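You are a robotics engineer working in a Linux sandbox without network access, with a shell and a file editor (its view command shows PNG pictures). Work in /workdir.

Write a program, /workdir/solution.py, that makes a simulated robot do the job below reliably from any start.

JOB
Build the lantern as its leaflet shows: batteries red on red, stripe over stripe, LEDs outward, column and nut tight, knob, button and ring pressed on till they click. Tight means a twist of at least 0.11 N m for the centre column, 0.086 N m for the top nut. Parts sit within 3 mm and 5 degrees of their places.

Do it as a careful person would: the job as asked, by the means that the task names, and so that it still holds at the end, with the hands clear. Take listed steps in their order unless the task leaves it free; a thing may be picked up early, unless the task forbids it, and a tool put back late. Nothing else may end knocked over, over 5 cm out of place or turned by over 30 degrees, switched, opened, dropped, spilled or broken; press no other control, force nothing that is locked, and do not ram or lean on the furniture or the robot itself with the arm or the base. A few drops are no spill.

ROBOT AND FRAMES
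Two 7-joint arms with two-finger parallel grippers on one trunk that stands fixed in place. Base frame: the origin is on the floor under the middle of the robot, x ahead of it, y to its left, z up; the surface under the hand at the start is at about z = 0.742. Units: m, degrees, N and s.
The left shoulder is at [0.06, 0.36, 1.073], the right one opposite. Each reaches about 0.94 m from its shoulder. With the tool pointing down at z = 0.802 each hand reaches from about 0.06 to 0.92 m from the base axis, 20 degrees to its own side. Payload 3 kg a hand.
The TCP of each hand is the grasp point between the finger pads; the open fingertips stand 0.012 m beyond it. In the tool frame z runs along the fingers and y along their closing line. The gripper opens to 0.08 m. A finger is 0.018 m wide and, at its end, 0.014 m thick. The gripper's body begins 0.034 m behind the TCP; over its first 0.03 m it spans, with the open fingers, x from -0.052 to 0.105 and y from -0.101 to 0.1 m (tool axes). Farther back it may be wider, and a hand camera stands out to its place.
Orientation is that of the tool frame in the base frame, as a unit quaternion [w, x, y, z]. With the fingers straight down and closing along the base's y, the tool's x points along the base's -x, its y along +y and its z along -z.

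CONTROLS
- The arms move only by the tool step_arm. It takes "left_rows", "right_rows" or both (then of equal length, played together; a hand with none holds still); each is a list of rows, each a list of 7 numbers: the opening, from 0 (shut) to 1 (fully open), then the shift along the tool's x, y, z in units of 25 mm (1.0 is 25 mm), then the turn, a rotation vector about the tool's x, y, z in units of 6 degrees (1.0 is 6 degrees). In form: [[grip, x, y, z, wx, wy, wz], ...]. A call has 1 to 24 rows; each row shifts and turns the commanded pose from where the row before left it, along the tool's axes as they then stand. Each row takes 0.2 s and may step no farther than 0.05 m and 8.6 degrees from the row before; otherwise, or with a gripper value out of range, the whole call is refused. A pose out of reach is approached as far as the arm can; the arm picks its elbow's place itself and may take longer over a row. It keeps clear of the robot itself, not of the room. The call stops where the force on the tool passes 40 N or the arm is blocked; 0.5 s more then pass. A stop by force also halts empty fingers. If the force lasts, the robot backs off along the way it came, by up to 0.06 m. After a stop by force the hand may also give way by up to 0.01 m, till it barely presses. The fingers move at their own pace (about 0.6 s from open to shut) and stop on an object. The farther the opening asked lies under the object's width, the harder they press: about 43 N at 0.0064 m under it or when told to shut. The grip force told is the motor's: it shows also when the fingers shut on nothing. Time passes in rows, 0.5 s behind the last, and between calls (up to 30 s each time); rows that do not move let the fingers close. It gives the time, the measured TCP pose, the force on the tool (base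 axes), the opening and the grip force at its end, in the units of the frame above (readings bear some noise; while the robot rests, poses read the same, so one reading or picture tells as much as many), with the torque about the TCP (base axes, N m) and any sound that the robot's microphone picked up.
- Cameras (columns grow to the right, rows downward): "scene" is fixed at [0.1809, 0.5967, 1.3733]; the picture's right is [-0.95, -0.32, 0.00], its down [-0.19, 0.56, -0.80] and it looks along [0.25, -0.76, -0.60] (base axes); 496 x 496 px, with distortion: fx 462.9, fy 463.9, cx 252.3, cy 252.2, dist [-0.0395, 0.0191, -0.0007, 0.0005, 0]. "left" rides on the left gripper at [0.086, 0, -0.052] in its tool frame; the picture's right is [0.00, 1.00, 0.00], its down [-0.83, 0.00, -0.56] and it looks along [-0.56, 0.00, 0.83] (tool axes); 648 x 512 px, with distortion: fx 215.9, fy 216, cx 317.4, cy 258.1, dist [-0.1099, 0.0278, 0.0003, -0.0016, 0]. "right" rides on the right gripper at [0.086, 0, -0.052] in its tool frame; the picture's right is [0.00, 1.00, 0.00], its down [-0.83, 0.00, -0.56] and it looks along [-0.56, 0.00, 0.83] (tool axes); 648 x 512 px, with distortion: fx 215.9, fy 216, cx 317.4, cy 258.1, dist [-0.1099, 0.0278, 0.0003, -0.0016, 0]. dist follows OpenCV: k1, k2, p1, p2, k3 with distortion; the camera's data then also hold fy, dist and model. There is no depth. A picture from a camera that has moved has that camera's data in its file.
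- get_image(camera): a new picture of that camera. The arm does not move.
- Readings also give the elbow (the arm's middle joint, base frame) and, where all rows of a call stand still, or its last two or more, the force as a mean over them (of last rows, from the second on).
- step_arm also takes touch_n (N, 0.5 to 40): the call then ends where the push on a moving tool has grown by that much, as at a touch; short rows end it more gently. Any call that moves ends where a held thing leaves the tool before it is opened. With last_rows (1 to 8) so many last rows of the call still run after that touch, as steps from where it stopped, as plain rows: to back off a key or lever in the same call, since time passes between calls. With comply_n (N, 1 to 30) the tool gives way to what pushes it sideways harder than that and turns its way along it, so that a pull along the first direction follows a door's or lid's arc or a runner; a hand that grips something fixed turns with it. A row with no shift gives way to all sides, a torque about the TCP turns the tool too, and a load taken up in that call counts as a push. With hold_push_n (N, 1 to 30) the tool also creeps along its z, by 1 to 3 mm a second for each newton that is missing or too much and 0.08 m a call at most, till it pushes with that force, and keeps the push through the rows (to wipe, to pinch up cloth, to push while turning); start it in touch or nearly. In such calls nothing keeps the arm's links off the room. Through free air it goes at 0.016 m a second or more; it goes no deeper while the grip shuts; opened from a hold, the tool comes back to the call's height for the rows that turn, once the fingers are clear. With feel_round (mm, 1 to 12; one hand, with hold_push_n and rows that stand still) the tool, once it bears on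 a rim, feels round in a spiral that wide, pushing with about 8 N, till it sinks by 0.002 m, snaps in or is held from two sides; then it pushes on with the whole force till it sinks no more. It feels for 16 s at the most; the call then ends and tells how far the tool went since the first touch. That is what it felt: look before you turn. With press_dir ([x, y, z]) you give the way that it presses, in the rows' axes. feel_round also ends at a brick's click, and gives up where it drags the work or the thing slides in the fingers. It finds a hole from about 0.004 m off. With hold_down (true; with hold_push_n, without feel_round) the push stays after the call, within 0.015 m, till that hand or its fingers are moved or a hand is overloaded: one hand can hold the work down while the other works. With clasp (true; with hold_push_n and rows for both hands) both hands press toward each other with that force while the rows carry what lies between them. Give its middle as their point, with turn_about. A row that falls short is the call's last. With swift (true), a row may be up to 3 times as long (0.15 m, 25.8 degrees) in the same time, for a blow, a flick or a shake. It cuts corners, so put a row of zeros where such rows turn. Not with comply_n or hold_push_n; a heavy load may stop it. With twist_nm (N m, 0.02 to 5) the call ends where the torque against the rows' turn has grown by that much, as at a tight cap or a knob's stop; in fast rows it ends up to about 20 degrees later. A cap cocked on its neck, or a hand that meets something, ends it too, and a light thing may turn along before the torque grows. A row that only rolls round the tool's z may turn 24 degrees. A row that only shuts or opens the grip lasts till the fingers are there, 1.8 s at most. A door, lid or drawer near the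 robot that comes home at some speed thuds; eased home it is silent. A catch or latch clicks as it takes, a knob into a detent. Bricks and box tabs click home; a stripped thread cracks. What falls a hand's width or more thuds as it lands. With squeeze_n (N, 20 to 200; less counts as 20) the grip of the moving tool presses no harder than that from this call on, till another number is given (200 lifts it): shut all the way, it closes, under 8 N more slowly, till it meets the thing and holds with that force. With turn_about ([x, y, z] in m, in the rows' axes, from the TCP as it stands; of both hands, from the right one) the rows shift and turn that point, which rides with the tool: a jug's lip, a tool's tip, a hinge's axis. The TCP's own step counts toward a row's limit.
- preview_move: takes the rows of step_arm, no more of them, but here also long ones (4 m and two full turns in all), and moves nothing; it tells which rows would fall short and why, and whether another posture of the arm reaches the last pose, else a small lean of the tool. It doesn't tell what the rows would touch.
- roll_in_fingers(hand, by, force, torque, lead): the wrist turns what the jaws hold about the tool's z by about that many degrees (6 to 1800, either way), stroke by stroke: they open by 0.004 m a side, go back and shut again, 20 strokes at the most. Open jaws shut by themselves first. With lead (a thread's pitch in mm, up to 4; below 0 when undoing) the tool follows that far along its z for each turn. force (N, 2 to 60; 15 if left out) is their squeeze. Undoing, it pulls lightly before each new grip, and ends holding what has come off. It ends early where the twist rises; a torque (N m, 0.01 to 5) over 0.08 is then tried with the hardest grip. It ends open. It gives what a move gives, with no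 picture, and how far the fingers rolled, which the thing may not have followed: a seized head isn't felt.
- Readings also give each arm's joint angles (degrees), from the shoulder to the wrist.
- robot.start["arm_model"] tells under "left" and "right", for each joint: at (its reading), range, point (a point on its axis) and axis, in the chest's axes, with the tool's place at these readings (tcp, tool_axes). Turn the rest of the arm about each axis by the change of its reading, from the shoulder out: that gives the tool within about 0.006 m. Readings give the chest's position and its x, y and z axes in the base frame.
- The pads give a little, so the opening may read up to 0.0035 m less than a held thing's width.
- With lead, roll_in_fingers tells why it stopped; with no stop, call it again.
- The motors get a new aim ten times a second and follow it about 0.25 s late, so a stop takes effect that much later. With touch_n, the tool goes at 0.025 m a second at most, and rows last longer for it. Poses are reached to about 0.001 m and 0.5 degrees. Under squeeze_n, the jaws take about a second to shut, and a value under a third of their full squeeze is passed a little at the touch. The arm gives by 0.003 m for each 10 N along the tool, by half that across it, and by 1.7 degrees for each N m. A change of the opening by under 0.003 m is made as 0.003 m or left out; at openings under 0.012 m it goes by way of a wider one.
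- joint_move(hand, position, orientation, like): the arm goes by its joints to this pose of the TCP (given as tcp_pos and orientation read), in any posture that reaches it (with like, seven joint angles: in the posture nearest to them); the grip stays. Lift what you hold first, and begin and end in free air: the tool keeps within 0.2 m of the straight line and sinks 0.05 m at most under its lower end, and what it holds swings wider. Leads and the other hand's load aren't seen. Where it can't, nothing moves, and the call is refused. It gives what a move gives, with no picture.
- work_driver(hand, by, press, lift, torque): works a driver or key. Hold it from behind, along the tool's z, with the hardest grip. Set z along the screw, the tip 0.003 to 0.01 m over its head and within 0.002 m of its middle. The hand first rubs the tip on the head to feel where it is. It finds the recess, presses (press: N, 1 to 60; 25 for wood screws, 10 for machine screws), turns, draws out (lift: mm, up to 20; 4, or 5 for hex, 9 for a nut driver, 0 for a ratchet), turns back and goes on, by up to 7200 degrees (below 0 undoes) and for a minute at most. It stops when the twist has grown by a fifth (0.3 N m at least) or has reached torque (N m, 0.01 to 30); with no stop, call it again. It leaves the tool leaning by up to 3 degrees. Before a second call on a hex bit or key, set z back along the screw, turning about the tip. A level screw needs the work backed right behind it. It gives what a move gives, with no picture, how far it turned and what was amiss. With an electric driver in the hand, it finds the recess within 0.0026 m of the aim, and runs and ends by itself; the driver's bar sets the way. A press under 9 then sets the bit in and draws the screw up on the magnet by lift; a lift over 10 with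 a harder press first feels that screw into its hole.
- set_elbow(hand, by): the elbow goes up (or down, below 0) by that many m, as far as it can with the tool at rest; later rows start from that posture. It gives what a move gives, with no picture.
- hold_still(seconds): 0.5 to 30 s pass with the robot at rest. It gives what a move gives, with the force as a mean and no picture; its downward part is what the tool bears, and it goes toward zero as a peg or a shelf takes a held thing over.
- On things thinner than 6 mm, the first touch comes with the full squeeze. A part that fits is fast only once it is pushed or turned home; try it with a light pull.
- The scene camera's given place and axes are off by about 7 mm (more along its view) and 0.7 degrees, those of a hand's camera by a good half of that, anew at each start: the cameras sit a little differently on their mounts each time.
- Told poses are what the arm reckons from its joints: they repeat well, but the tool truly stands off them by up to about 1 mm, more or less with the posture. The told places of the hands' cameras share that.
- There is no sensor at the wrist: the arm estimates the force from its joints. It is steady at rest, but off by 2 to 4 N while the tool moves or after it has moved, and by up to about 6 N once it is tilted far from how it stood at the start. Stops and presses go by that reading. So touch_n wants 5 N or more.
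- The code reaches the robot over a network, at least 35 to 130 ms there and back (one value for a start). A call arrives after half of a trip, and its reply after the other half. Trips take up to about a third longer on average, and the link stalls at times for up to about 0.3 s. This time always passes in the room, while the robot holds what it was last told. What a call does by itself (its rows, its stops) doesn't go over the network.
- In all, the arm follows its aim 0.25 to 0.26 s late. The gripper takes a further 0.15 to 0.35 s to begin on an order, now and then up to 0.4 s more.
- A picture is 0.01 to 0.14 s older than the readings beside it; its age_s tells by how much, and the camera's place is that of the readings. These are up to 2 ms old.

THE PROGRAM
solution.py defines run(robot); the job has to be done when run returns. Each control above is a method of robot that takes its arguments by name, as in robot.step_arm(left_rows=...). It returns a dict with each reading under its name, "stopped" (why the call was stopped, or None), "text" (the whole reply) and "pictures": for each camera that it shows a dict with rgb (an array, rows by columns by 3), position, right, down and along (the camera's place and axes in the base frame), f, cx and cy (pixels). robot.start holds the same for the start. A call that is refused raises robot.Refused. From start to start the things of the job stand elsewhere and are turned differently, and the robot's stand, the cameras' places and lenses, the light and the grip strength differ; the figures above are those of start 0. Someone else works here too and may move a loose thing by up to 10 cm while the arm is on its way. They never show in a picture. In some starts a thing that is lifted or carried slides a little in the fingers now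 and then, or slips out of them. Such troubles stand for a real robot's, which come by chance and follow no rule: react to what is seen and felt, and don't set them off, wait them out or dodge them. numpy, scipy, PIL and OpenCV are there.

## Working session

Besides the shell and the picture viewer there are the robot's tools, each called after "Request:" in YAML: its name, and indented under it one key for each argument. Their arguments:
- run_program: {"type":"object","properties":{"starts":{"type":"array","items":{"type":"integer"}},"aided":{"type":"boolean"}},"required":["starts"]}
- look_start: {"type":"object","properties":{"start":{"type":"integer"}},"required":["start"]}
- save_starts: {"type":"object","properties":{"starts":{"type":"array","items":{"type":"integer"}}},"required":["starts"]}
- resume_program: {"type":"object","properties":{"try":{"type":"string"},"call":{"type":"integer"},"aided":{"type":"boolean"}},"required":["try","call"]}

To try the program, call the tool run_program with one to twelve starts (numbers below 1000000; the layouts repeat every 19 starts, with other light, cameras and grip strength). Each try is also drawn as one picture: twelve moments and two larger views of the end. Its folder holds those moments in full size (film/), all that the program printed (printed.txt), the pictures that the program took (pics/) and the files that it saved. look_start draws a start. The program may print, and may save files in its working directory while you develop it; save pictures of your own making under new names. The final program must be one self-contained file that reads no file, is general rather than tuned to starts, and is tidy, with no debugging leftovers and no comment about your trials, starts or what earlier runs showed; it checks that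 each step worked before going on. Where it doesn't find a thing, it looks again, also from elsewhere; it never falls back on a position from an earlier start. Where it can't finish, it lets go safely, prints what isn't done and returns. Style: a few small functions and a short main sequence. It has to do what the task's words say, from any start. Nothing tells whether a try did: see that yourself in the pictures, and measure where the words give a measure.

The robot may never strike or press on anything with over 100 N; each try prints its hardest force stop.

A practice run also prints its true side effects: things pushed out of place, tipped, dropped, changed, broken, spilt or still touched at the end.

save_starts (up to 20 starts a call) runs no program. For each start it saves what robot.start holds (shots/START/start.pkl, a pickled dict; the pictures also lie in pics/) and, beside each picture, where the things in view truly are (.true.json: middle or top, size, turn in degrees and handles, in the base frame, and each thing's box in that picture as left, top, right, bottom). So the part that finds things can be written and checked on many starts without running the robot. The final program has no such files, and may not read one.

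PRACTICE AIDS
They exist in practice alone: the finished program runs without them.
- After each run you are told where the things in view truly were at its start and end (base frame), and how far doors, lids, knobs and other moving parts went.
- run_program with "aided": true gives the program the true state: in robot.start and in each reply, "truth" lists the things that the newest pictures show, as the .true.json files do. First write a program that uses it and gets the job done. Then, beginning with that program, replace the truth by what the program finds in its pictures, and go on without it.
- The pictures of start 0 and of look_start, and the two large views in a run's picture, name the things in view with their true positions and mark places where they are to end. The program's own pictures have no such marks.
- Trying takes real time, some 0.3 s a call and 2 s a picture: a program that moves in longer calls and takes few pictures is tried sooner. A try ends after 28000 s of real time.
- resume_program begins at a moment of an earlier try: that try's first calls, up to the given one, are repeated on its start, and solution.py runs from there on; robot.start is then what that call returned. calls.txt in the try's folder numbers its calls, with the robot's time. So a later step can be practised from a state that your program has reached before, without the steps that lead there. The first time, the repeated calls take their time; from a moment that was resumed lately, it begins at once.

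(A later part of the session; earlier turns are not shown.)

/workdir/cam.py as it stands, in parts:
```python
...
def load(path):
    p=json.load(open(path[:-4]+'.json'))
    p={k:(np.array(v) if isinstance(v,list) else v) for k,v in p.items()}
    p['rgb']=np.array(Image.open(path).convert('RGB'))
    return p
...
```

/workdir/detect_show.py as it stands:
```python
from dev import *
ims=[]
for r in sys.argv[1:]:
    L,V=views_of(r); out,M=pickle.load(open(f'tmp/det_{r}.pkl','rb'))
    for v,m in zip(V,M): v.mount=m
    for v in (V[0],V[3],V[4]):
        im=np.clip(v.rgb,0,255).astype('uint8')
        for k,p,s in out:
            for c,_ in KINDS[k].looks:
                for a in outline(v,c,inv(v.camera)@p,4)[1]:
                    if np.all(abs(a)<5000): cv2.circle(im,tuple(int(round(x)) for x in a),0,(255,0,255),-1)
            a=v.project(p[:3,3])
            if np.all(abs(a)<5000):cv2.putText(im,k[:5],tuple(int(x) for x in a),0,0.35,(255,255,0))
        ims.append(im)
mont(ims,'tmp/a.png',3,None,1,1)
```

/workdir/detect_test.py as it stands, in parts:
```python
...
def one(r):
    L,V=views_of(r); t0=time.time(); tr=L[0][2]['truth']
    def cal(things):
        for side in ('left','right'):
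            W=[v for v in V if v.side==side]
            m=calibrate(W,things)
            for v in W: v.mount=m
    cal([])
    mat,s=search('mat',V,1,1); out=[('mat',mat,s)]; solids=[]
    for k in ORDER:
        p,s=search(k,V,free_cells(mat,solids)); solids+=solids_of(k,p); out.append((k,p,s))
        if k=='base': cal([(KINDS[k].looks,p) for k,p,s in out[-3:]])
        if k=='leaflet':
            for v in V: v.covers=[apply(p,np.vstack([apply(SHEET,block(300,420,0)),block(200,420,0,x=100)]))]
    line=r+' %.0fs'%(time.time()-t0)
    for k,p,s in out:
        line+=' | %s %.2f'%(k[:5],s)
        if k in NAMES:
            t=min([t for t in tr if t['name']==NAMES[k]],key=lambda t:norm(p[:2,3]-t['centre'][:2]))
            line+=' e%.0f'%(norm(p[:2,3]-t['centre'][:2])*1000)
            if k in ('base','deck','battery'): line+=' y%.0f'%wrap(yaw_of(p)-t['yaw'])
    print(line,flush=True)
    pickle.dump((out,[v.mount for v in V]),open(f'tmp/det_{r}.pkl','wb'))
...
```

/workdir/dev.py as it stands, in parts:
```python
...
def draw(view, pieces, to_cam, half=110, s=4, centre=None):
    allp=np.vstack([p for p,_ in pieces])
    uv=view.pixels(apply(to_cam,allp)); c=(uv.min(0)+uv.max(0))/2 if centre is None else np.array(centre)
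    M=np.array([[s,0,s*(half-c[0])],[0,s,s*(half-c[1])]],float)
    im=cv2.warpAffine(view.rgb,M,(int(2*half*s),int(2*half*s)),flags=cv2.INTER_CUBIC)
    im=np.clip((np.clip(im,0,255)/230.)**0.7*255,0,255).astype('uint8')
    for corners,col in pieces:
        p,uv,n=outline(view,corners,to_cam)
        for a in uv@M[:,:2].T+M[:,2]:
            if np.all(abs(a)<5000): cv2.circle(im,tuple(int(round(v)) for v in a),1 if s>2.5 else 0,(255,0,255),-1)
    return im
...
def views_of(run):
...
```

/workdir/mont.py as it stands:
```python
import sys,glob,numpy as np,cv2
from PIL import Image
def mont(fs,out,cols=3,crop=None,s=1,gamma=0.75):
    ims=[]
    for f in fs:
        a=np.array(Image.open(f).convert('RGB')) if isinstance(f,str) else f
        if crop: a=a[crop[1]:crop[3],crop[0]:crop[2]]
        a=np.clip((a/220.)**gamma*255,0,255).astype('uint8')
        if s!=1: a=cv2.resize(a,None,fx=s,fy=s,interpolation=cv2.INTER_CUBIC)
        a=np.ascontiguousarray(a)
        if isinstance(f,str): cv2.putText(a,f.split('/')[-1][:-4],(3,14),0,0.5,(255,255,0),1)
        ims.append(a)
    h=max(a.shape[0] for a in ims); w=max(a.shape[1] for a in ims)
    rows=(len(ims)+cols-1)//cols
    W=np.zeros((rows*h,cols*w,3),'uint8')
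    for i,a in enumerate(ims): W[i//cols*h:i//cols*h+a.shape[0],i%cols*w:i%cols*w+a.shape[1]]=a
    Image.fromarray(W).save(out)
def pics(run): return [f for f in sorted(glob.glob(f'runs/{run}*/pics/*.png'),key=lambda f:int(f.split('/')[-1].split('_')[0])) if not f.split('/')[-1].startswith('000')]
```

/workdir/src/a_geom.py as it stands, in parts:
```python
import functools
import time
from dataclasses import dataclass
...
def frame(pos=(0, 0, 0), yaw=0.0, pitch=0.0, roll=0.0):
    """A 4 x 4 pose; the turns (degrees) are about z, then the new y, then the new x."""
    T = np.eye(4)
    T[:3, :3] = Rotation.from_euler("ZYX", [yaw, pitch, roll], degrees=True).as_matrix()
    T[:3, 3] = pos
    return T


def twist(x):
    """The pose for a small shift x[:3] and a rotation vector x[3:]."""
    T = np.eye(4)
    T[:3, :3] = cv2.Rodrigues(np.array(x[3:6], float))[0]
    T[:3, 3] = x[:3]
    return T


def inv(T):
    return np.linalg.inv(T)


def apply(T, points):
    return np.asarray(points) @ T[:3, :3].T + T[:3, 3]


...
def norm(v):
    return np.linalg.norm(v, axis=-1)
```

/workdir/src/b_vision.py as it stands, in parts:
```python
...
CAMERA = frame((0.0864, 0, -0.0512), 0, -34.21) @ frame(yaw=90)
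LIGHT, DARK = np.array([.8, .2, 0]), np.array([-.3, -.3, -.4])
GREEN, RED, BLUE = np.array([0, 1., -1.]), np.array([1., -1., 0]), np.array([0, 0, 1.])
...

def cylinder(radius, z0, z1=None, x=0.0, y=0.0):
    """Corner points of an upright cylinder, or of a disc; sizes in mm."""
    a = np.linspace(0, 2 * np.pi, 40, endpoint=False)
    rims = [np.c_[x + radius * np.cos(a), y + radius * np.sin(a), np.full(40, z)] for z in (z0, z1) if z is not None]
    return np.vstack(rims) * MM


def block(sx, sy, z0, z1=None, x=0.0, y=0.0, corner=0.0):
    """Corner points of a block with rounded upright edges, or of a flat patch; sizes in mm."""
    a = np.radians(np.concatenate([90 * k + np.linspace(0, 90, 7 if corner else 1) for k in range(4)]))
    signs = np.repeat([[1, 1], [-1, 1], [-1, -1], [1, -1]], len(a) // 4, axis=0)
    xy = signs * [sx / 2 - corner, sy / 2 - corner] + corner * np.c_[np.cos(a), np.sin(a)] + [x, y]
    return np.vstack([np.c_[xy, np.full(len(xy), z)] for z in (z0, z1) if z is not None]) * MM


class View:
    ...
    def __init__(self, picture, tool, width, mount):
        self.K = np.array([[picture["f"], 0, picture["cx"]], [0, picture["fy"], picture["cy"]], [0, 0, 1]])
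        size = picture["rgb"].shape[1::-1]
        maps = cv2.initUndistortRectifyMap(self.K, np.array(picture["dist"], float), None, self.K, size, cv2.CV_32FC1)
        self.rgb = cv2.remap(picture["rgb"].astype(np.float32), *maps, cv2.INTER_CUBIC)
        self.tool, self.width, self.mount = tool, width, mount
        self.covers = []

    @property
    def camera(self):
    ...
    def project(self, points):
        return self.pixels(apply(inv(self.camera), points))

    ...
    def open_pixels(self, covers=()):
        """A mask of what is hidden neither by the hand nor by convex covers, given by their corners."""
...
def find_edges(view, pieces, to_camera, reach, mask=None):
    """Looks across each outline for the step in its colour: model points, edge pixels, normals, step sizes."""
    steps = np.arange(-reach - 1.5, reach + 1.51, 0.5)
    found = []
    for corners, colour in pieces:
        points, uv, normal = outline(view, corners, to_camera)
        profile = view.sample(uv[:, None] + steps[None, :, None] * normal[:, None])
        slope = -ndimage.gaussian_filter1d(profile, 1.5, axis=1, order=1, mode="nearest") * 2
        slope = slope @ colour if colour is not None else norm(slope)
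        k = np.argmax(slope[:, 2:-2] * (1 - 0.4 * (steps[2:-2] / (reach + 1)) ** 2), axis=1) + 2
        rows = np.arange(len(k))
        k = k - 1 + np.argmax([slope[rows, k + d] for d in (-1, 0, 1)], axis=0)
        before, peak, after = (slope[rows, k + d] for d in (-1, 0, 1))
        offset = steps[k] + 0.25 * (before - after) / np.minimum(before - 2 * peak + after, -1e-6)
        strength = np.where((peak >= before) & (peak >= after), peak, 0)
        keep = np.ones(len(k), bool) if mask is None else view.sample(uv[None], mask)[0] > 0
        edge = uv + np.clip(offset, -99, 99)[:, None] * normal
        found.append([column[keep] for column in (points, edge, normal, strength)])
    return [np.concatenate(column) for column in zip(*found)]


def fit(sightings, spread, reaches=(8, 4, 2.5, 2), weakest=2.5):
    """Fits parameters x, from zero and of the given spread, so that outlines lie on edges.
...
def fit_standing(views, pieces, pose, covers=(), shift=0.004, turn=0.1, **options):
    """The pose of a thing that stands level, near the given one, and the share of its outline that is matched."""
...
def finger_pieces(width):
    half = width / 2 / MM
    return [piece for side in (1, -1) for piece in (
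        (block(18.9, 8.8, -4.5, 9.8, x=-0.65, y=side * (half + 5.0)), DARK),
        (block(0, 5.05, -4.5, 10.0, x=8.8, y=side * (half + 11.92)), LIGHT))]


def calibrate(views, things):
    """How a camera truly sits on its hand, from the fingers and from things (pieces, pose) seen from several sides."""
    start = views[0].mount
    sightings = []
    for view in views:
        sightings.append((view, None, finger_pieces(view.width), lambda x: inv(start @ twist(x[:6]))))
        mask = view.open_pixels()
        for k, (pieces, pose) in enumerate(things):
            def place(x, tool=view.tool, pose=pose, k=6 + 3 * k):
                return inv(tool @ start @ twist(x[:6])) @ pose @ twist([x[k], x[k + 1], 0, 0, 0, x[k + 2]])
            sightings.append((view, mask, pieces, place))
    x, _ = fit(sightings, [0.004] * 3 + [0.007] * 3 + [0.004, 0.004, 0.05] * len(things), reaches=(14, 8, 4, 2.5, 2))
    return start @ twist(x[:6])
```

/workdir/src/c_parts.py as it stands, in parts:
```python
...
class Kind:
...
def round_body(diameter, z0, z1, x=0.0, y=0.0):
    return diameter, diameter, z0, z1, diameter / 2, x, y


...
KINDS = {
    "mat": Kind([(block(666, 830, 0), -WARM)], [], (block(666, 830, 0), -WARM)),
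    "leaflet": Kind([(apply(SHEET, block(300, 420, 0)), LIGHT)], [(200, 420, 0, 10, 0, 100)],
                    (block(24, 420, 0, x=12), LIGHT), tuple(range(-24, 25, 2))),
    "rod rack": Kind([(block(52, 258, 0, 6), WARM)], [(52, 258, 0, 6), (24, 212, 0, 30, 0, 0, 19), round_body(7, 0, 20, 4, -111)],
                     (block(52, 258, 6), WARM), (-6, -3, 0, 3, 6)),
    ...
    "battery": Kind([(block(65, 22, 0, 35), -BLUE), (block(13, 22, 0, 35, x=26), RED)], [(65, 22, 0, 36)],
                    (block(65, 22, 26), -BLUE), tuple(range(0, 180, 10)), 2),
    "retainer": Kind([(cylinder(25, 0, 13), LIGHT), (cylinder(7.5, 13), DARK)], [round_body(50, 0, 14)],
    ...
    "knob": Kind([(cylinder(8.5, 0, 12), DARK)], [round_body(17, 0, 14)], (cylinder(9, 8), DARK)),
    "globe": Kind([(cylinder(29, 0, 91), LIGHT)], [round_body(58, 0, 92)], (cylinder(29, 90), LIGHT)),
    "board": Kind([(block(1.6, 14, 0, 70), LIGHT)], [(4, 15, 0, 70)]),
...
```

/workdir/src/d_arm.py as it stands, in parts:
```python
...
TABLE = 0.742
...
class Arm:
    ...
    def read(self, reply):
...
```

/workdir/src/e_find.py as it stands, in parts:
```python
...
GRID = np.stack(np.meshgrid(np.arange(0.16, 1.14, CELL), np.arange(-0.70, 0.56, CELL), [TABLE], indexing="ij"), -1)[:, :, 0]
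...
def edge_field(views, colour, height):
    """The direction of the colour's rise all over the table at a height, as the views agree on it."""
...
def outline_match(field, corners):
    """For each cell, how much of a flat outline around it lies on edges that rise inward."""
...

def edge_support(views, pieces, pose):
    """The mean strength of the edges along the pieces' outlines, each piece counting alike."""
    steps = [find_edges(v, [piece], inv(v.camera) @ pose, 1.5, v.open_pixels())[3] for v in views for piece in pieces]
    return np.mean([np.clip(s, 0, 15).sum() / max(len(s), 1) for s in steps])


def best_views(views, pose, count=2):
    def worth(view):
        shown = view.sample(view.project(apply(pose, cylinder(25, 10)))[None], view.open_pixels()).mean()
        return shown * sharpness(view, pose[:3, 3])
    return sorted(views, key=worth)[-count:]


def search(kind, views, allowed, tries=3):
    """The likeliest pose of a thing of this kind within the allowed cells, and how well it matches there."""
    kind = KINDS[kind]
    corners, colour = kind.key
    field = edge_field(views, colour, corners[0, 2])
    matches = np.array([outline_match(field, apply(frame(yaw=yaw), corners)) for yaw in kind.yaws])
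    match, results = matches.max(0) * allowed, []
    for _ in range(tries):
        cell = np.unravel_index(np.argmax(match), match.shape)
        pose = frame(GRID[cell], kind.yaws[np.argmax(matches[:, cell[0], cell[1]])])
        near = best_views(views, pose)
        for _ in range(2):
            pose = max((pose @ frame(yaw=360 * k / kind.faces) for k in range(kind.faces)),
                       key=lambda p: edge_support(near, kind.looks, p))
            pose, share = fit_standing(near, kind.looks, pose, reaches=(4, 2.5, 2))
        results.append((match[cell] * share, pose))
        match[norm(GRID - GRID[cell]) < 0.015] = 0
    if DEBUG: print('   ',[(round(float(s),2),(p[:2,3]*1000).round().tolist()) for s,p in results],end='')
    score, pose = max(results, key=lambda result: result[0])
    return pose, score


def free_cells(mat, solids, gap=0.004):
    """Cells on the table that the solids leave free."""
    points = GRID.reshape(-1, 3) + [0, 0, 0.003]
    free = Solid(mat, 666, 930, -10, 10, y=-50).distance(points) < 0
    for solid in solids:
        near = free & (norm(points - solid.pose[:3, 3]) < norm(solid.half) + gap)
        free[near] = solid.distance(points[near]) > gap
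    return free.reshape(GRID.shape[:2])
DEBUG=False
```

View /workdir/tmp/a.png

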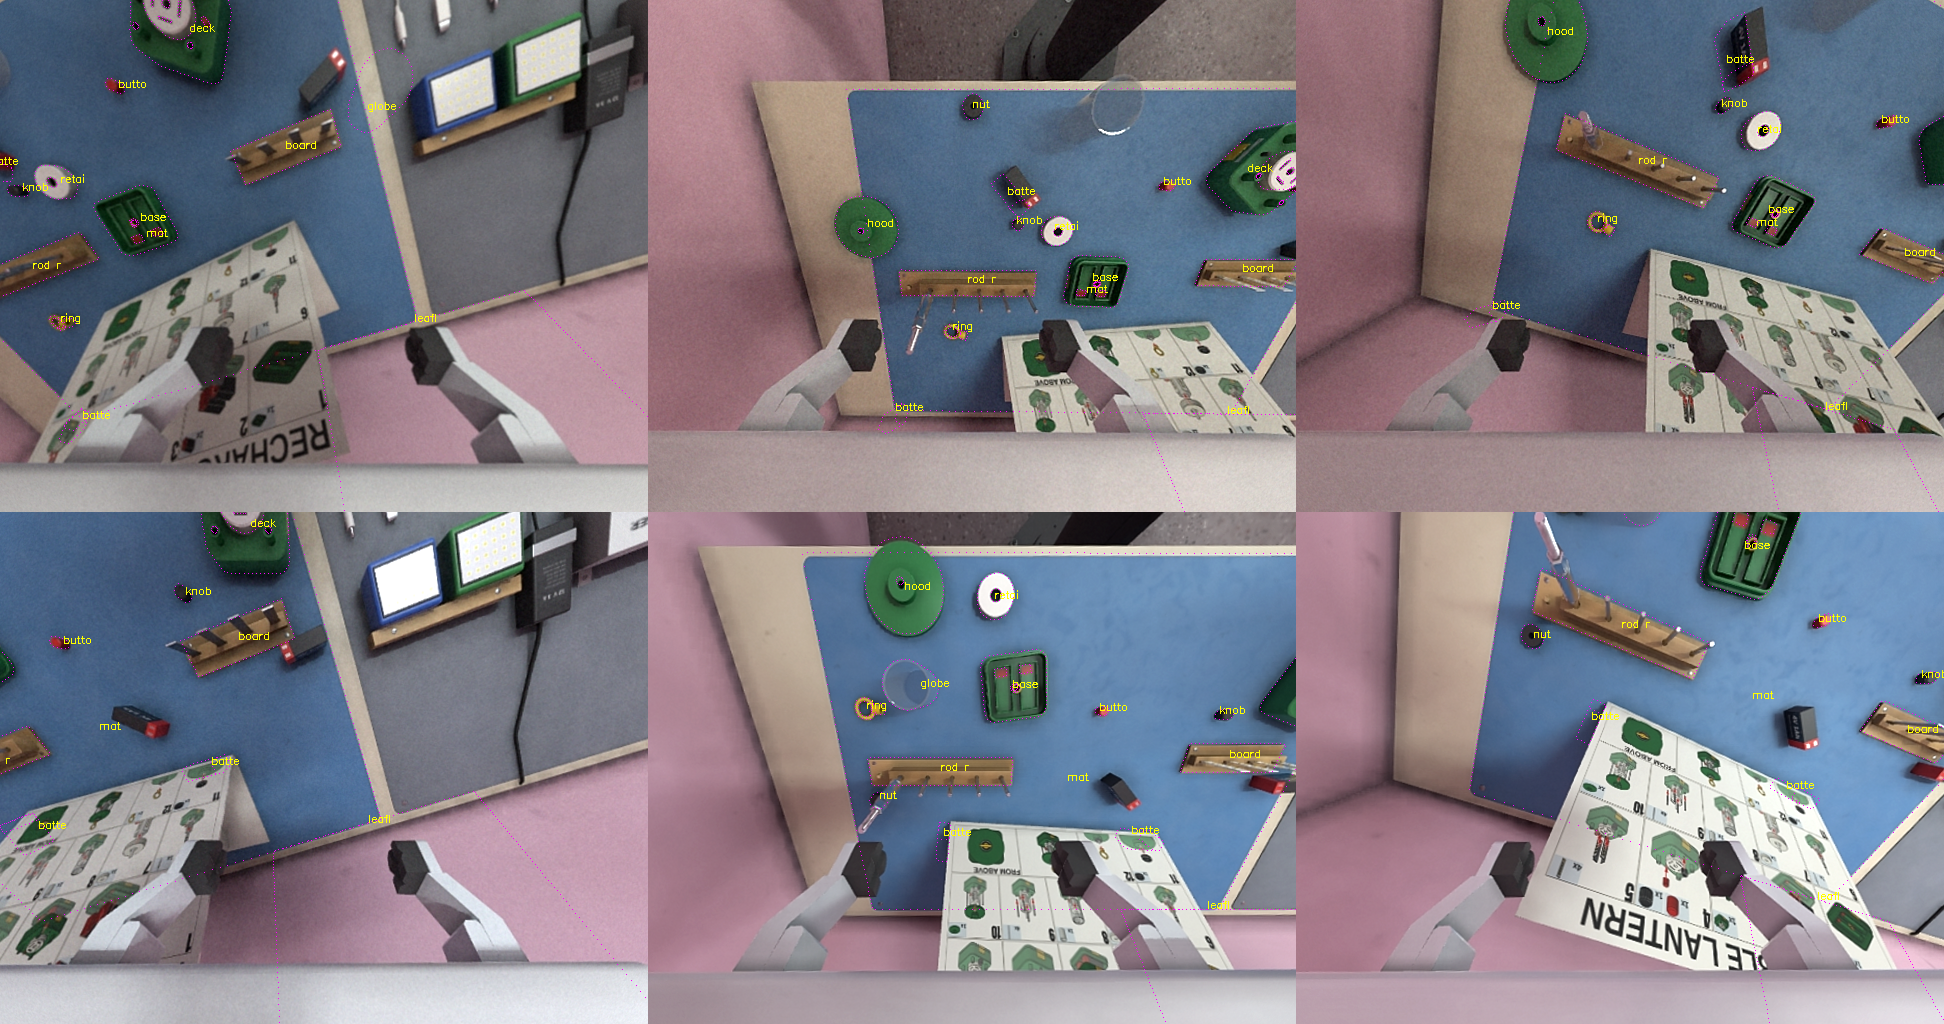

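```bash
cd /workdir && python - <<'EOF'
s=open('src/c_parts.py').read()
s=s.replace("(block(65, 22, 26), -BLUE), tuple(range(0, 180, 10)), 2),","(cylinder(11, 26, x=26), RED), faces=24),")
open('src/c_parts.py','w').write(s)
s=open('src/e_find.py').read()
a=s.index("def search("); b=s.index("def free_cells")
s=s[:a]+'''def search(kind, views, allowed, tries=3):
    """The likeliest pose of a thing of this kind within the allowed cells, and how well it matches there."""
    kind = KINDS[kind]
    corners, colour = kind.key
    pivot = frame((*corners[:, :2].mean(0), 0))
    field = edge_field(views, colour, corners[0, 2])
    matches = np.array([outline_match(field, apply(frame(yaw=yaw) @ inv(pivot), corners)) for yaw in kind.yaws])
    match, results = matches.max(0) * allowed, []
    for _ in range(tries):
        cell = np.unravel_index(np.argmax(match), match.shape)
        pose = frame(GRID[cell], kind.yaws[np.argmax(matches[:, cell[0], cell[1]])]) @ inv(pivot)
        near = best_views(views, pose)
        for reach in (4, 1.5):
            pose = max((pose @ pivot @ frame(yaw=360 * k / kind.faces) @ inv(pivot) for k in range(kind.faces)),
                       key=lambda p: edge_support(near, kind.looks, p, reach))
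            pose, share = fit_standing(near, kind.looks, pose, reaches=(reach + 2, 3, 2))
        results.append((np.sqrt(max(match[cell], 0)) * share, pose))
        match[norm(GRID - GRID[cell]) < 0.015] = 0
    score, pose = max(results, key=lambda result: result[0])
    search.results=results
    return pose, score


'''+s[b:]
s=s.replace("def edge_support(views, pieces, pose):","def edge_support(views, pieces, pose, reach=1.5):")
s=s.replace("""    steps = [find_edges(v, [piece], inv(v.camera) @ pose, 1.5, v.open_pixels())[3] for v in views for piece in pieces]
""","""    steps = [find_edges(view, [piece], inv(view.camera) @ pose, reach, mask)[3]
             for view, mask in ((v, v.open_pixels()) for v in views) for piece in pieces]
""")
s=s.replace("DEBUG=False\n","")
open('src/e_find.py','w').write(s)
s=open('src/b_vision.py').read()
s=s.replace("""    x, _ = fit(sightings, [0.004] * 3 + [0.007] * 3 + [0.004, 0.004, 0.05] * len(things), reaches=(14, 8, 4, 2.5, 2))
    return start @ twist(x[:6])""","""    x, shares = fit(sightings, [0.004] * 3 + [0.007] * 3 + [0.004, 0.004, 0.05] * len(things), reaches=(14, 8, 4, 2.5, 2))
    calibrate.shares=shares
    return start @ twist(x[:6])""")
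open('src/b_vision.py','w').write(s)
s=open('detect_test.py').read()
s=s.replace("p,s=search(k,V,free_cells(mat,solids));","p,s=search(k,V,free_cells(mat,solids) if k!='leaflet' else norm(GRID-mat[:3,3])<0.22);")
s=s.replace("            for v in W: v.mount=m\n","            for v in W: v.mount=m\n            cs.append(round(np.mean(calibrate.shares[::1+len(things)]),2))\n").replace("    cal([])","    cs=[]; cal([])").replace("line=r+","line=str(np.array(cs))+r[9:]+")
open('detect_test.py','w').write(s)
EOF
OMP_NUM_THREADS=1 python detect_test.py
```

```text
[0.77 0.75 0.77 0.74]19 9s | mat 0.43 | leafl 0.40 | rod r 0.66 | board 0.88 | deck 0.62 e1 y-1 | hood 0.62 e3 | base 0.64 e3 y-0 | batte 0.83 e1 y-0 | batte 0.78 e0 y0 | retai 0.91 e1 | ring 0.73 | nut 0.82 | butto 0.86 | knob 0.91 e0 | globe 0.13 e346
[0.81 0.75 0.81 0.75]20 9s | mat 0.38 | leafl 0.44 | rod r 0.55 | board 0.70 | deck 0.70 e5 y-0 | hood 0.78 e1 | base 0.81 e4 y-0 | batte 0.80 e1 y-1 | batte 0.66 e1 y0 | retai 0.79 e2 | ring 0.74 | nut 0.79 | butto 0.76 | knob 0.94 e1 | globe 0.35 e1
[0.35 0.77 0.77 0.77]21 9s | mat 0.33 | leafl 0.12 | rod r 0.24 | board 0.17 | deck 0.44 e10 y2 | hood 0.74 e2 | base 0.35 e13 y2 | batte 0.82 e0 y-0 | batte 0.74 e1 y-0 | retai 0.77 e1 | ring 0.19 | nut 0.30 | butto 0.21 | knob 0.34 e193 | globe 0.17 e524
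[0.79 0.74 0.79 0.74]22 9s | mat 0.60 | leafl 0.40 | rod r 0.85 | board 0.86 | deck 0.85 e1 y-0 | hood 0.87 e3 | base 0.88 e1 y-1 | batte 0.83 e1 y0 | batte 0.76 e1 y0 | retai 0.82 e1 | ring 0.73 | nut 0.80 | butto 0.80 | knob 0.88 e1 | globe 0.10 e552
[0.8  0.76 0.81 0.77]24 9s | mat 0.52 | leafl 0.57 | rod r 0.75 | board 0.88 | deck 0.83 e2 y-1 | hood 0.97 e4 | base 0.88 e1 y1 | batte 0.83 e1 y1 | batte 0.74 e1 y1 | retai 0.85 e1 | ring 0.77 | nut 0.88 | butto 0.88 | knob 0.91 e1 | globe 0.63 e0
[0.75 0.8  0.75 0.8 ]23 9s | mat 0.60 | leafl 0.46 | rod r 0.89 | board 0.93 | deck 0.84 e1 y0 | hood 0.84 e1 | base 0.88 e0 y0 | batte 0.78 e1 y0 | batte 0.70 e1 y1 | retai 0.87 e1 | ring 0.74 | nut 0.87 | butto 0.84 | knob 0.85 e2 | globe 0.15 e538
[0.77 0.78 0.78 0.77]26 9s | mat 0.55 | leafl 0.48 | rod r 0.93 | board 0.89 | deck 0.76 e1 y-0 | hood 0.98 e2 | base 0.75 e3 y-0 | batte 0.82 e2 y-0 | batte 0.72 e3 y-1 | retai 0.62 e0 | ring 0.75 | nut 0.68 | butto 0.86 | knob 0.94 e0 | globe 0.11 e67
[0.79 0.74 0.79 0.74]25 10s | mat 0.59 | leafl 0.43 | rod r 0.52 | board 0.89 | deck 0.74 e1 y-1 | hood 0.66 e4 | base 0.93 e3 y-0 | batte 0.77 e1 y0 | batte 0.68 e0 y-0 | retai 0.88 e1 | ring 0.74 | nut 0.73 | butto 0.98 | knob 0.89 e1 | globe 0.56 e1
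[0.76 0.74 0.76 0.74]27 10s | mat 0.33 | leafl 0.39 | rod r 0.90 | board 0.82 | deck 0.76 e2 y0 | hood 0.49 e5 | base 0.69 e3 y0 | batte 0.76 e0 y-0 | batte 0.71 e0 y-0 | retai 0.81 e0 | ring 0.70 | nut 0.58 | butto 0.94 | knob 0.85 e1 | globe 0.54 e1
[0.81 0.73 0.81 0.73]28 10s | mat 0.32 | leafl 0.35 | rod r 0.91 | board 0.83 | deck 0.64 e3 y-0 | hood 0.82 e3 | base 0.49 e3 y-0 | batte 0.81 e0 y0 | batte 0.76 e0 y-2 | retai 0.96 e1 | ring 0.73 | nut 0.86 | butto 0.92 | knob 0.68 e1 | globe 0.53 e1
[0.79 0.73 0.79 0.73]30 10s | mat 0.57 | leafl 0.38 | rod r 0.73 | board 0.87 | deck 0.60 e1 y-0 | hood 0.88 e3 | base 0.80 e1 y0 | batte 0.81 e1 y-0 | batte 0.75 e1 y1 | retai 0.75 e1 | ring 0.74 | nut 0.57 | butto 0.78 | knob 0.86 e1 | globe 0.47 e1
[0.39 0.78 0.81 0.78]35 10s | mat 0.39 | leafl 0.53 | rod r 0.85 | board 0.38 | deck 0.49 e7 y-1 | hood 0.86 e1 | base 0.63 e1 y-0 | batte 0.85 e1 y-0 | batte 0.64 e0 y0 | retai 0.90 e1 | ring 0.72 | nut 0.84 | butto 0.90 | knob 0.90 e1 | globe 0.15 e182
```

```bash
cd /workdir && cat > t.py <<'EOF'
from dev import *
ims=[]
for r in ('009_start19','010_start22','010_start23','010_start26','010_start35'):
    L,V=views_of(r); out,M=pickle.load(open(f'tmp/det_{r}.pkl','rb'))
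    for v,m in zip(V,M): v.mount=m
    t=[t for t in L[0][2]['truth'] if 'globe' in t['name']][0]; p=frame((*t['centre'][:2],TABLE))
    for v in best_views(V,p,2):
        c=v.project(np.array(t['centre'])); im=cv2.getRectSubPix(v.rgb,(150,150),tuple(c))
        b=cv2.GaussianBlur(im,(0,0),1.2)
        f=np.clip((b[...,0]/b[...,2]-0.5)*700,0,255); g=np.clip((b[...,0]-np.median(b[...,0]))*4+110,0,255)
        ims+=[np.clip(im,0,255).astype('uint8'),np.dstack([f]*3).astype('uint8'),np.dstack([g]*3).astype('uint8')]
mont(ims,'tmp/a.png',6,None,1.6,1)
EOF
python t.py
```

```text
(no output)
```

View /workdir/tmp/a.png

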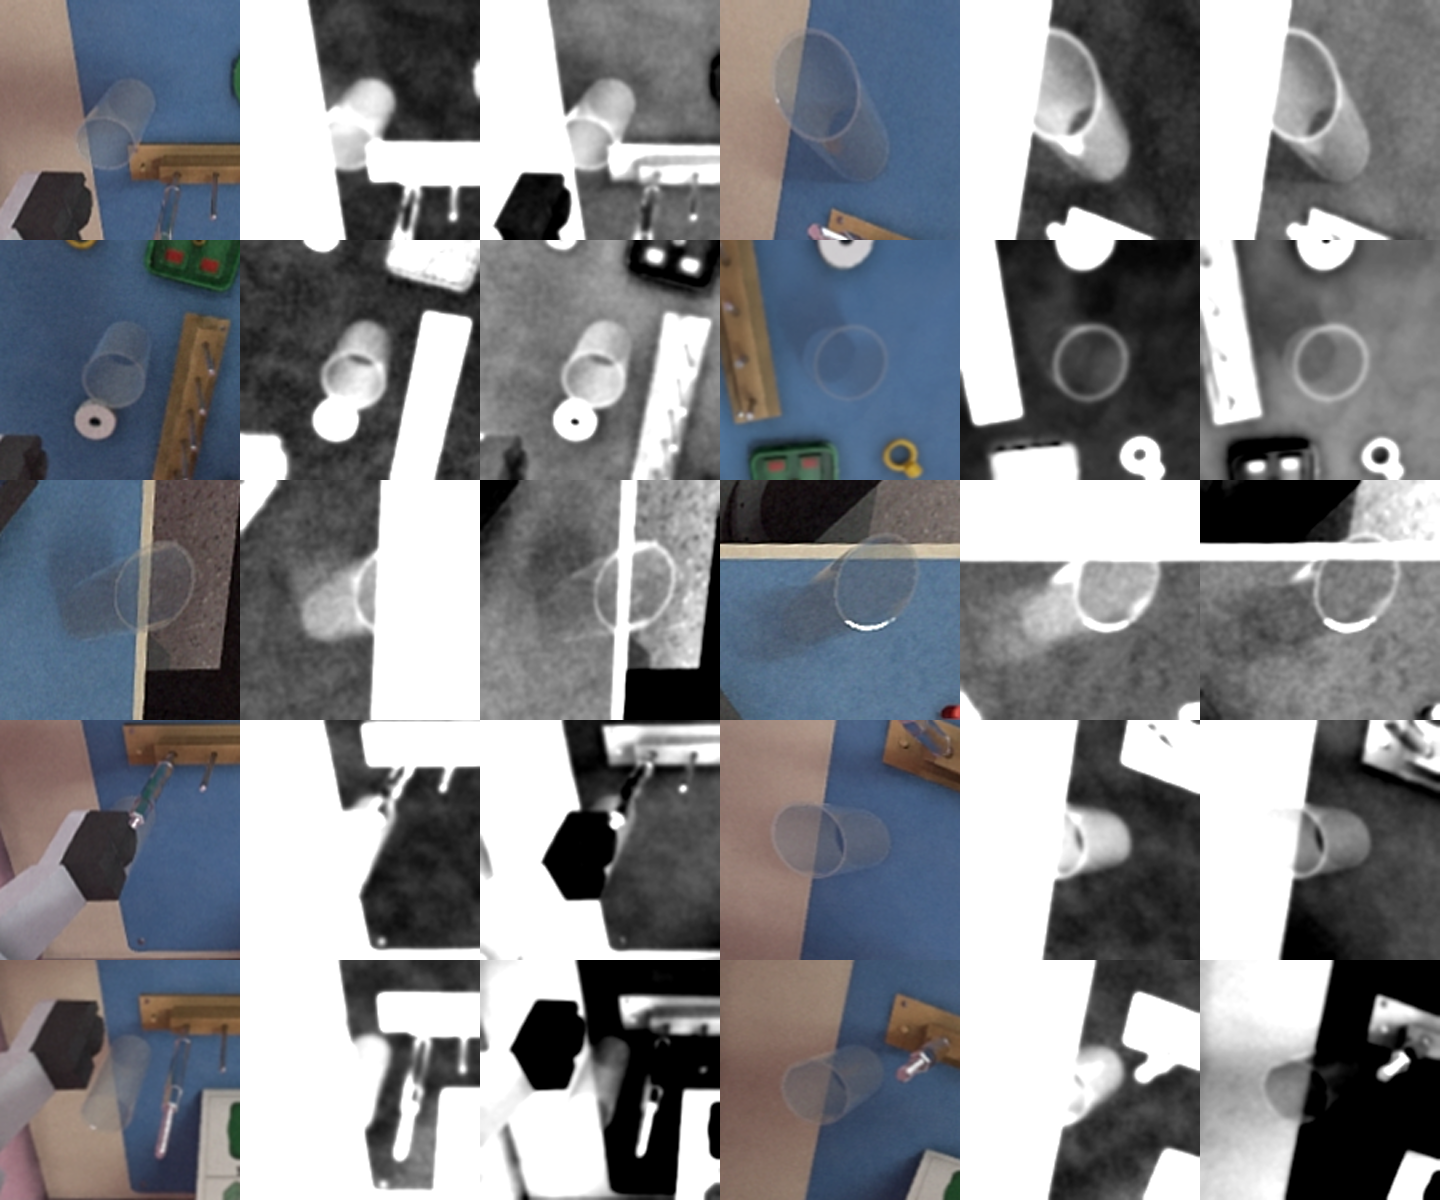

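```bash
cd /workdir && python - <<'EOF'
s=open('src/b_vision.py').read()
a=s.index("LIGHT, DARK ="); b=s.index("def cylinder")
s=s[:a]+'''# Weights of red, green, blue and of thin bright lines, by which an outline stands out.
LIGHT, DARK, RIDGE = np.array([[.8, .2, 0, 0], [-.3, -.3, -.4, 0], [0, 0, 0, 2.]])
GREEN, RED, BLUE = np.array([[0, 1., -1, 0], [1, -1, 0, 0], [0, 0, 1, 0]])
WARM, YELLOW = np.array([[1., 0, -1, 0], [.5, .5, -1, 0]])


'''+s[b:]
s=s.replace("""        self.rgb = cv2.remap(picture["rgb"].astype(np.float32), *maps, cv2.INTER_CUBIC)
""","""        rgb = cv2.remap(picture["rgb"].astype(np.float32), *maps, cv2.INTER_CUBIC)
        lines = cv2.morphologyEx(cv2.GaussianBlur(rgb[..., 0], (0, 0), 0.8), cv2.MORPH_TOPHAT,
                                 cv2.getStructuringElement(cv2.MORPH_ELLIPSE, (9, 9)))
        self.image = np.dstack([rgb, lines])
""").replace("self.rgb","self.image").replace("else norm(slope)","else norm(slope[..., :3])")
a=s.index("def calibrate")
s=s[:a]+'''def mount_by_fingers(view):
    """A first guess of how a camera sits on its hand."""
    tries = []
    for dx, dy in itertools.product((-0.006, 0, 0.006), repeat=2):
        start = CAMERA @ frame((dx, dy, 0))
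        x, shares = fit([(view, None, finger_pieces(view.width), lambda x: inv(start @ frame(x)))], [0.005] * 3,
                        reaches=(12, 8, 4, 2))
        tries.append((shares[0], start @ frame(x)))
    return max(tries, key=lambda t: t[0])[1]


'''+s[a:]
s=s.replace("reaches=(14, 8, 4, 2.5, 2))","reaches=(8, 4, 2.5, 2))")
open('src/b_vision.py','w').write(s)
s=open('src/c_parts.py').read()
s=s.replace('''Kind([(cylinder(29, 0, 91), LIGHT)], [round_body(58, 0, 92)], (cylinder(29, 90), LIGHT)),''','''Kind([(cylinder(29, 0, 91), LIGHT), (cylinder(29.2, 91), RIDGE), (cylinder(26.3, 91), -RIDGE)],
                  [round_body(58, 0, 92)], (cylinder(30.5, 91), RIDGE)),''')
open('src/c_parts.py','w').write(s)
s=open('detect_test.py').read()
s=s.replace("cs=[]; cal([])","""cs=[]
    for W in (V[:3],V[3:]):
        m=mount_by_fingers(W[0])
        for v in W: v.mount=m""").replace("p,s=search(k,V,free_cells(mat,solids) if k!='leaflet' else norm(GRID-mat[:3,3])<0.22);","p,s=search(k,V,free_cells(mat,solids) if k!='leaflet' else norm(GRID-mat[:3,3])<0.22); sec[k]=sorted(r[0] for r in search.results if norm(r[1][:3,3]-p[:3,3])>0.015 or 1e-9>0 and r[1] is not p)[-1];").replace("t0=time.time();","t0=time.time(); sec={'mat':0};").replace("line+=' | %s %.2f'%(k[:5],s)","line+='|%s %.2f/%.2f'%(k[:3],s,sec[k])")
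open('detect_test.py','w').write(s)
for f in ('dev.py','detect_show.py'):
    s=open(f).read().replace('view.rgb','np.ascontiguousarray(view.image[...,:3])').replace('v.rgb','np.ascontiguousarray(v.image[...,:3])'); open(f,'w').write(s)
EOF
sed -i 's/^import time$/import itertools\nimport time/' src/a_geom.py
OMP_NUM_THREADS=1 python detect_test.py
```

```text
[0.77 0.74]19 10s|mat 0.47/0.00|lea 0.14/0.09|rod 0.74/0.56|boa 0.92/0.82|dec 0.63/0.26 e1 y-0|hoo 0.62/0.26 e3|bas 0.66/0.59 e3 y-0|bat 0.83/0.23 e1 y-0|bat 0.78/0.23 e0 y0|ret 0.91/0.12 e1|rin 0.73/0.45|nut 0.82/0.34|but 0.86/0.64|kno 0.91/0.36 e0|glo 0.40/0.09 e0
[0.81 0.75]20 10s|mat 0.62/0.00|lea 0.46/0.35|rod 0.87/0.79|boa 0.75/0.67|dec 0.74/0.20 e2 y-0|hoo 0.76/0.27 e1|bas 0.86/0.69 e3 y-0|bat 0.82/0.64 e1 y-1|bat 0.66/0.64 e1 y0|ret 0.79/0.18 e2|rin 0.74/0.56|nut 0.79/0.29|but 0.76/0.67|kno 0.94/0.34 e1|glo 0.69/0.18 e1
[0.77 0.77]21 10s|mat 0.60/0.00|lea 0.40/0.39|rod 0.81/0.74|boa 0.89/0.76|dec 0.64/0.18 e1 y-1|hoo 0.86/0.21 e2|bas 0.92/0.24 e1 y-0|bat 0.82/0.18 e0 y-0|bat 0.74/0.18 e1 y-0|ret 0.83/0.07 e1|rin 0.74/0.41|nut 0.78/0.40|but 0.86/0.84|kno 0.93/0.51 e0|glo 0.62/0.10 e1
[0.79 0.74]22 10s|mat 0.59/0.00|lea 0.40/0.18|rod 0.86/0.80|boa 0.86/0.76|dec 0.88/0.19 e1 y-0|hoo 0.71/0.25 e2|bas 0.90/0.70 e0 y-0|bat 0.83/0.50 e1 y0|bat 0.76/0.50 e1 y0|ret 0.82/0.14 e1|rin 0.73/0.20|nut 0.80/0.32|but 0.80/0.76|kno 0.88/0.43 e1|glo 0.75/0.09 e0
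[0.81 0.77]24 10s|mat 0.49/0.00|lea 0.48/0.21|rod 0.90/0.81|boa 0.90/0.78|dec 0.80/0.19 e3 y-0|hoo 0.95/0.23 e4|bas 0.89/0.68 e2 y0|bat 0.83/0.24 e1 y1|bat 0.74/0.24 e1 y1|ret 0.85/0.14 e1|rin 0.77/0.44|nut 0.87/0.35|but 0.88/0.80|kno 0.91/0.35 e1|glo 0.85/0.08 e1
[0.75 0.8 ]23 10s|mat 0.59/0.00|lea 0.45/0.22|rod 0.88/0.80|boa 0.77/0.63|dec 0.77/0.25 e2 y0|hoo 0.83/0.25 e2|bas 0.87/0.70 e1 y0|bat 0.77/0.36 e1 y0|bat 0.70/0.36 e1 y1|ret 0.87/0.20 e1|rin 0.74/0.29|nut 0.89/0.43|but 0.84/0.58|kno 0.85/0.42 e2|glo 0.57/0.09 e1
[0.79 0.74]25 10s|mat 0.63/0.00|lea 0.45/0.23|rod 0.84/0.76|boa 0.88/0.78|dec 0.91/0.20 e2 y-0|hoo 0.63/0.21 e4|bas 0.93/0.69 e2 y-0|bat 0.77/0.23 e1 y0|bat 0.69/0.23 e0 y-0|ret 0.88/0.06 e1|rin 0.74/0.24|nut 0.73/0.29|but 0.98/0.73|kno 0.88/0.24 e1|glo 0.84/0.13 e1
[0.78 0.78]26 10s|mat 0.63/0.00|lea 0.51/0.36|rod 0.93/0.68|boa 0.92/0.64|dec 0.90/0.23 e1 y0|hoo 0.97/0.20 e2|bas 0.87/0.70 e2 y-0|bat 0.83/0.14 e2 y-0|bat 0.72/0.14 e3 y-1|ret 0.63/0.28 e0|rin 0.75/0.21|nut 0.68/0.25|but 0.84/0.75|kno 0.94/0.15 e0|glo 0.44/0.03 e1
[0.76 0.74]27 10s|mat 0.35/0.00|lea 0.39/0.12|rod 0.89/0.81|boa 0.84/0.74|dec 0.77/0.27 e0 y-0|hoo 0.49/0.21 e4|bas 0.53/0.44 e3 y0|bat 0.76/0.26 e1 y-0|bat 0.71/0.26 e0 y-0|ret 0.81/0.09 e0|rin 0.70/0.30|nut 0.58/0.40|but 0.91/0.73|kno 0.85/0.26 e1|glo 0.67/0.11 e0
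[0.81 0.73]28 10s|mat 0.31/0.00|lea 0.45/0.27|rod 0.91/0.83|boa 0.88/0.78|dec 0.76/0.19 e3 y-0|hoo 0.91/0.22 e3|bas 0.63/0.47 e3 y-0|bat 0.81/0.22 e0 y0|bat 0.76/0.22 e0 y-2|ret 0.96/0.20 e1|rin 0.73/0.21|nut 0.86/0.28|but 0.92/0.42|kno 0.68/0.37 e1|glo 0.69/0.10 e1
[0.79 0.73]30 10s|mat 0.55/0.00|lea 0.38/0.21|rod 0.45/0.41|boa 0.88/0.79|dec 0.56/0.21 e1 y-0|hoo 0.93/0.21 e4|bas 0.53/0.41 e1 y0|bat 0.81/0.55 e1 y-0|bat 0.75/0.55 e1 y1|ret 0.75/0.06 e1|rin 0.74/0.56|nut 0.57/0.33|but 0.78/0.58|kno 0.86/0.25 e1|glo 0.78/0.09 e1
[0.8  0.78]35 10s|mat 0.45/0.00|lea 0.52/0.32|rod 0.77/0.68|boa 0.84/0.60|dec 0.87/0.22 e2 y0|hoo 0.90/0.31 e2|bas 0.86/0.59 e2 y-0|bat 0.85/0.47 e1 y-0|bat 0.64/0.47 e0 y0|ret 0.90/0.21 e1|rin 0.72/0.19|nut 0.84/0.28|but 0.90/0.70|kno 0.90/0.31 e1|glo 0.25/0.04 e1
```

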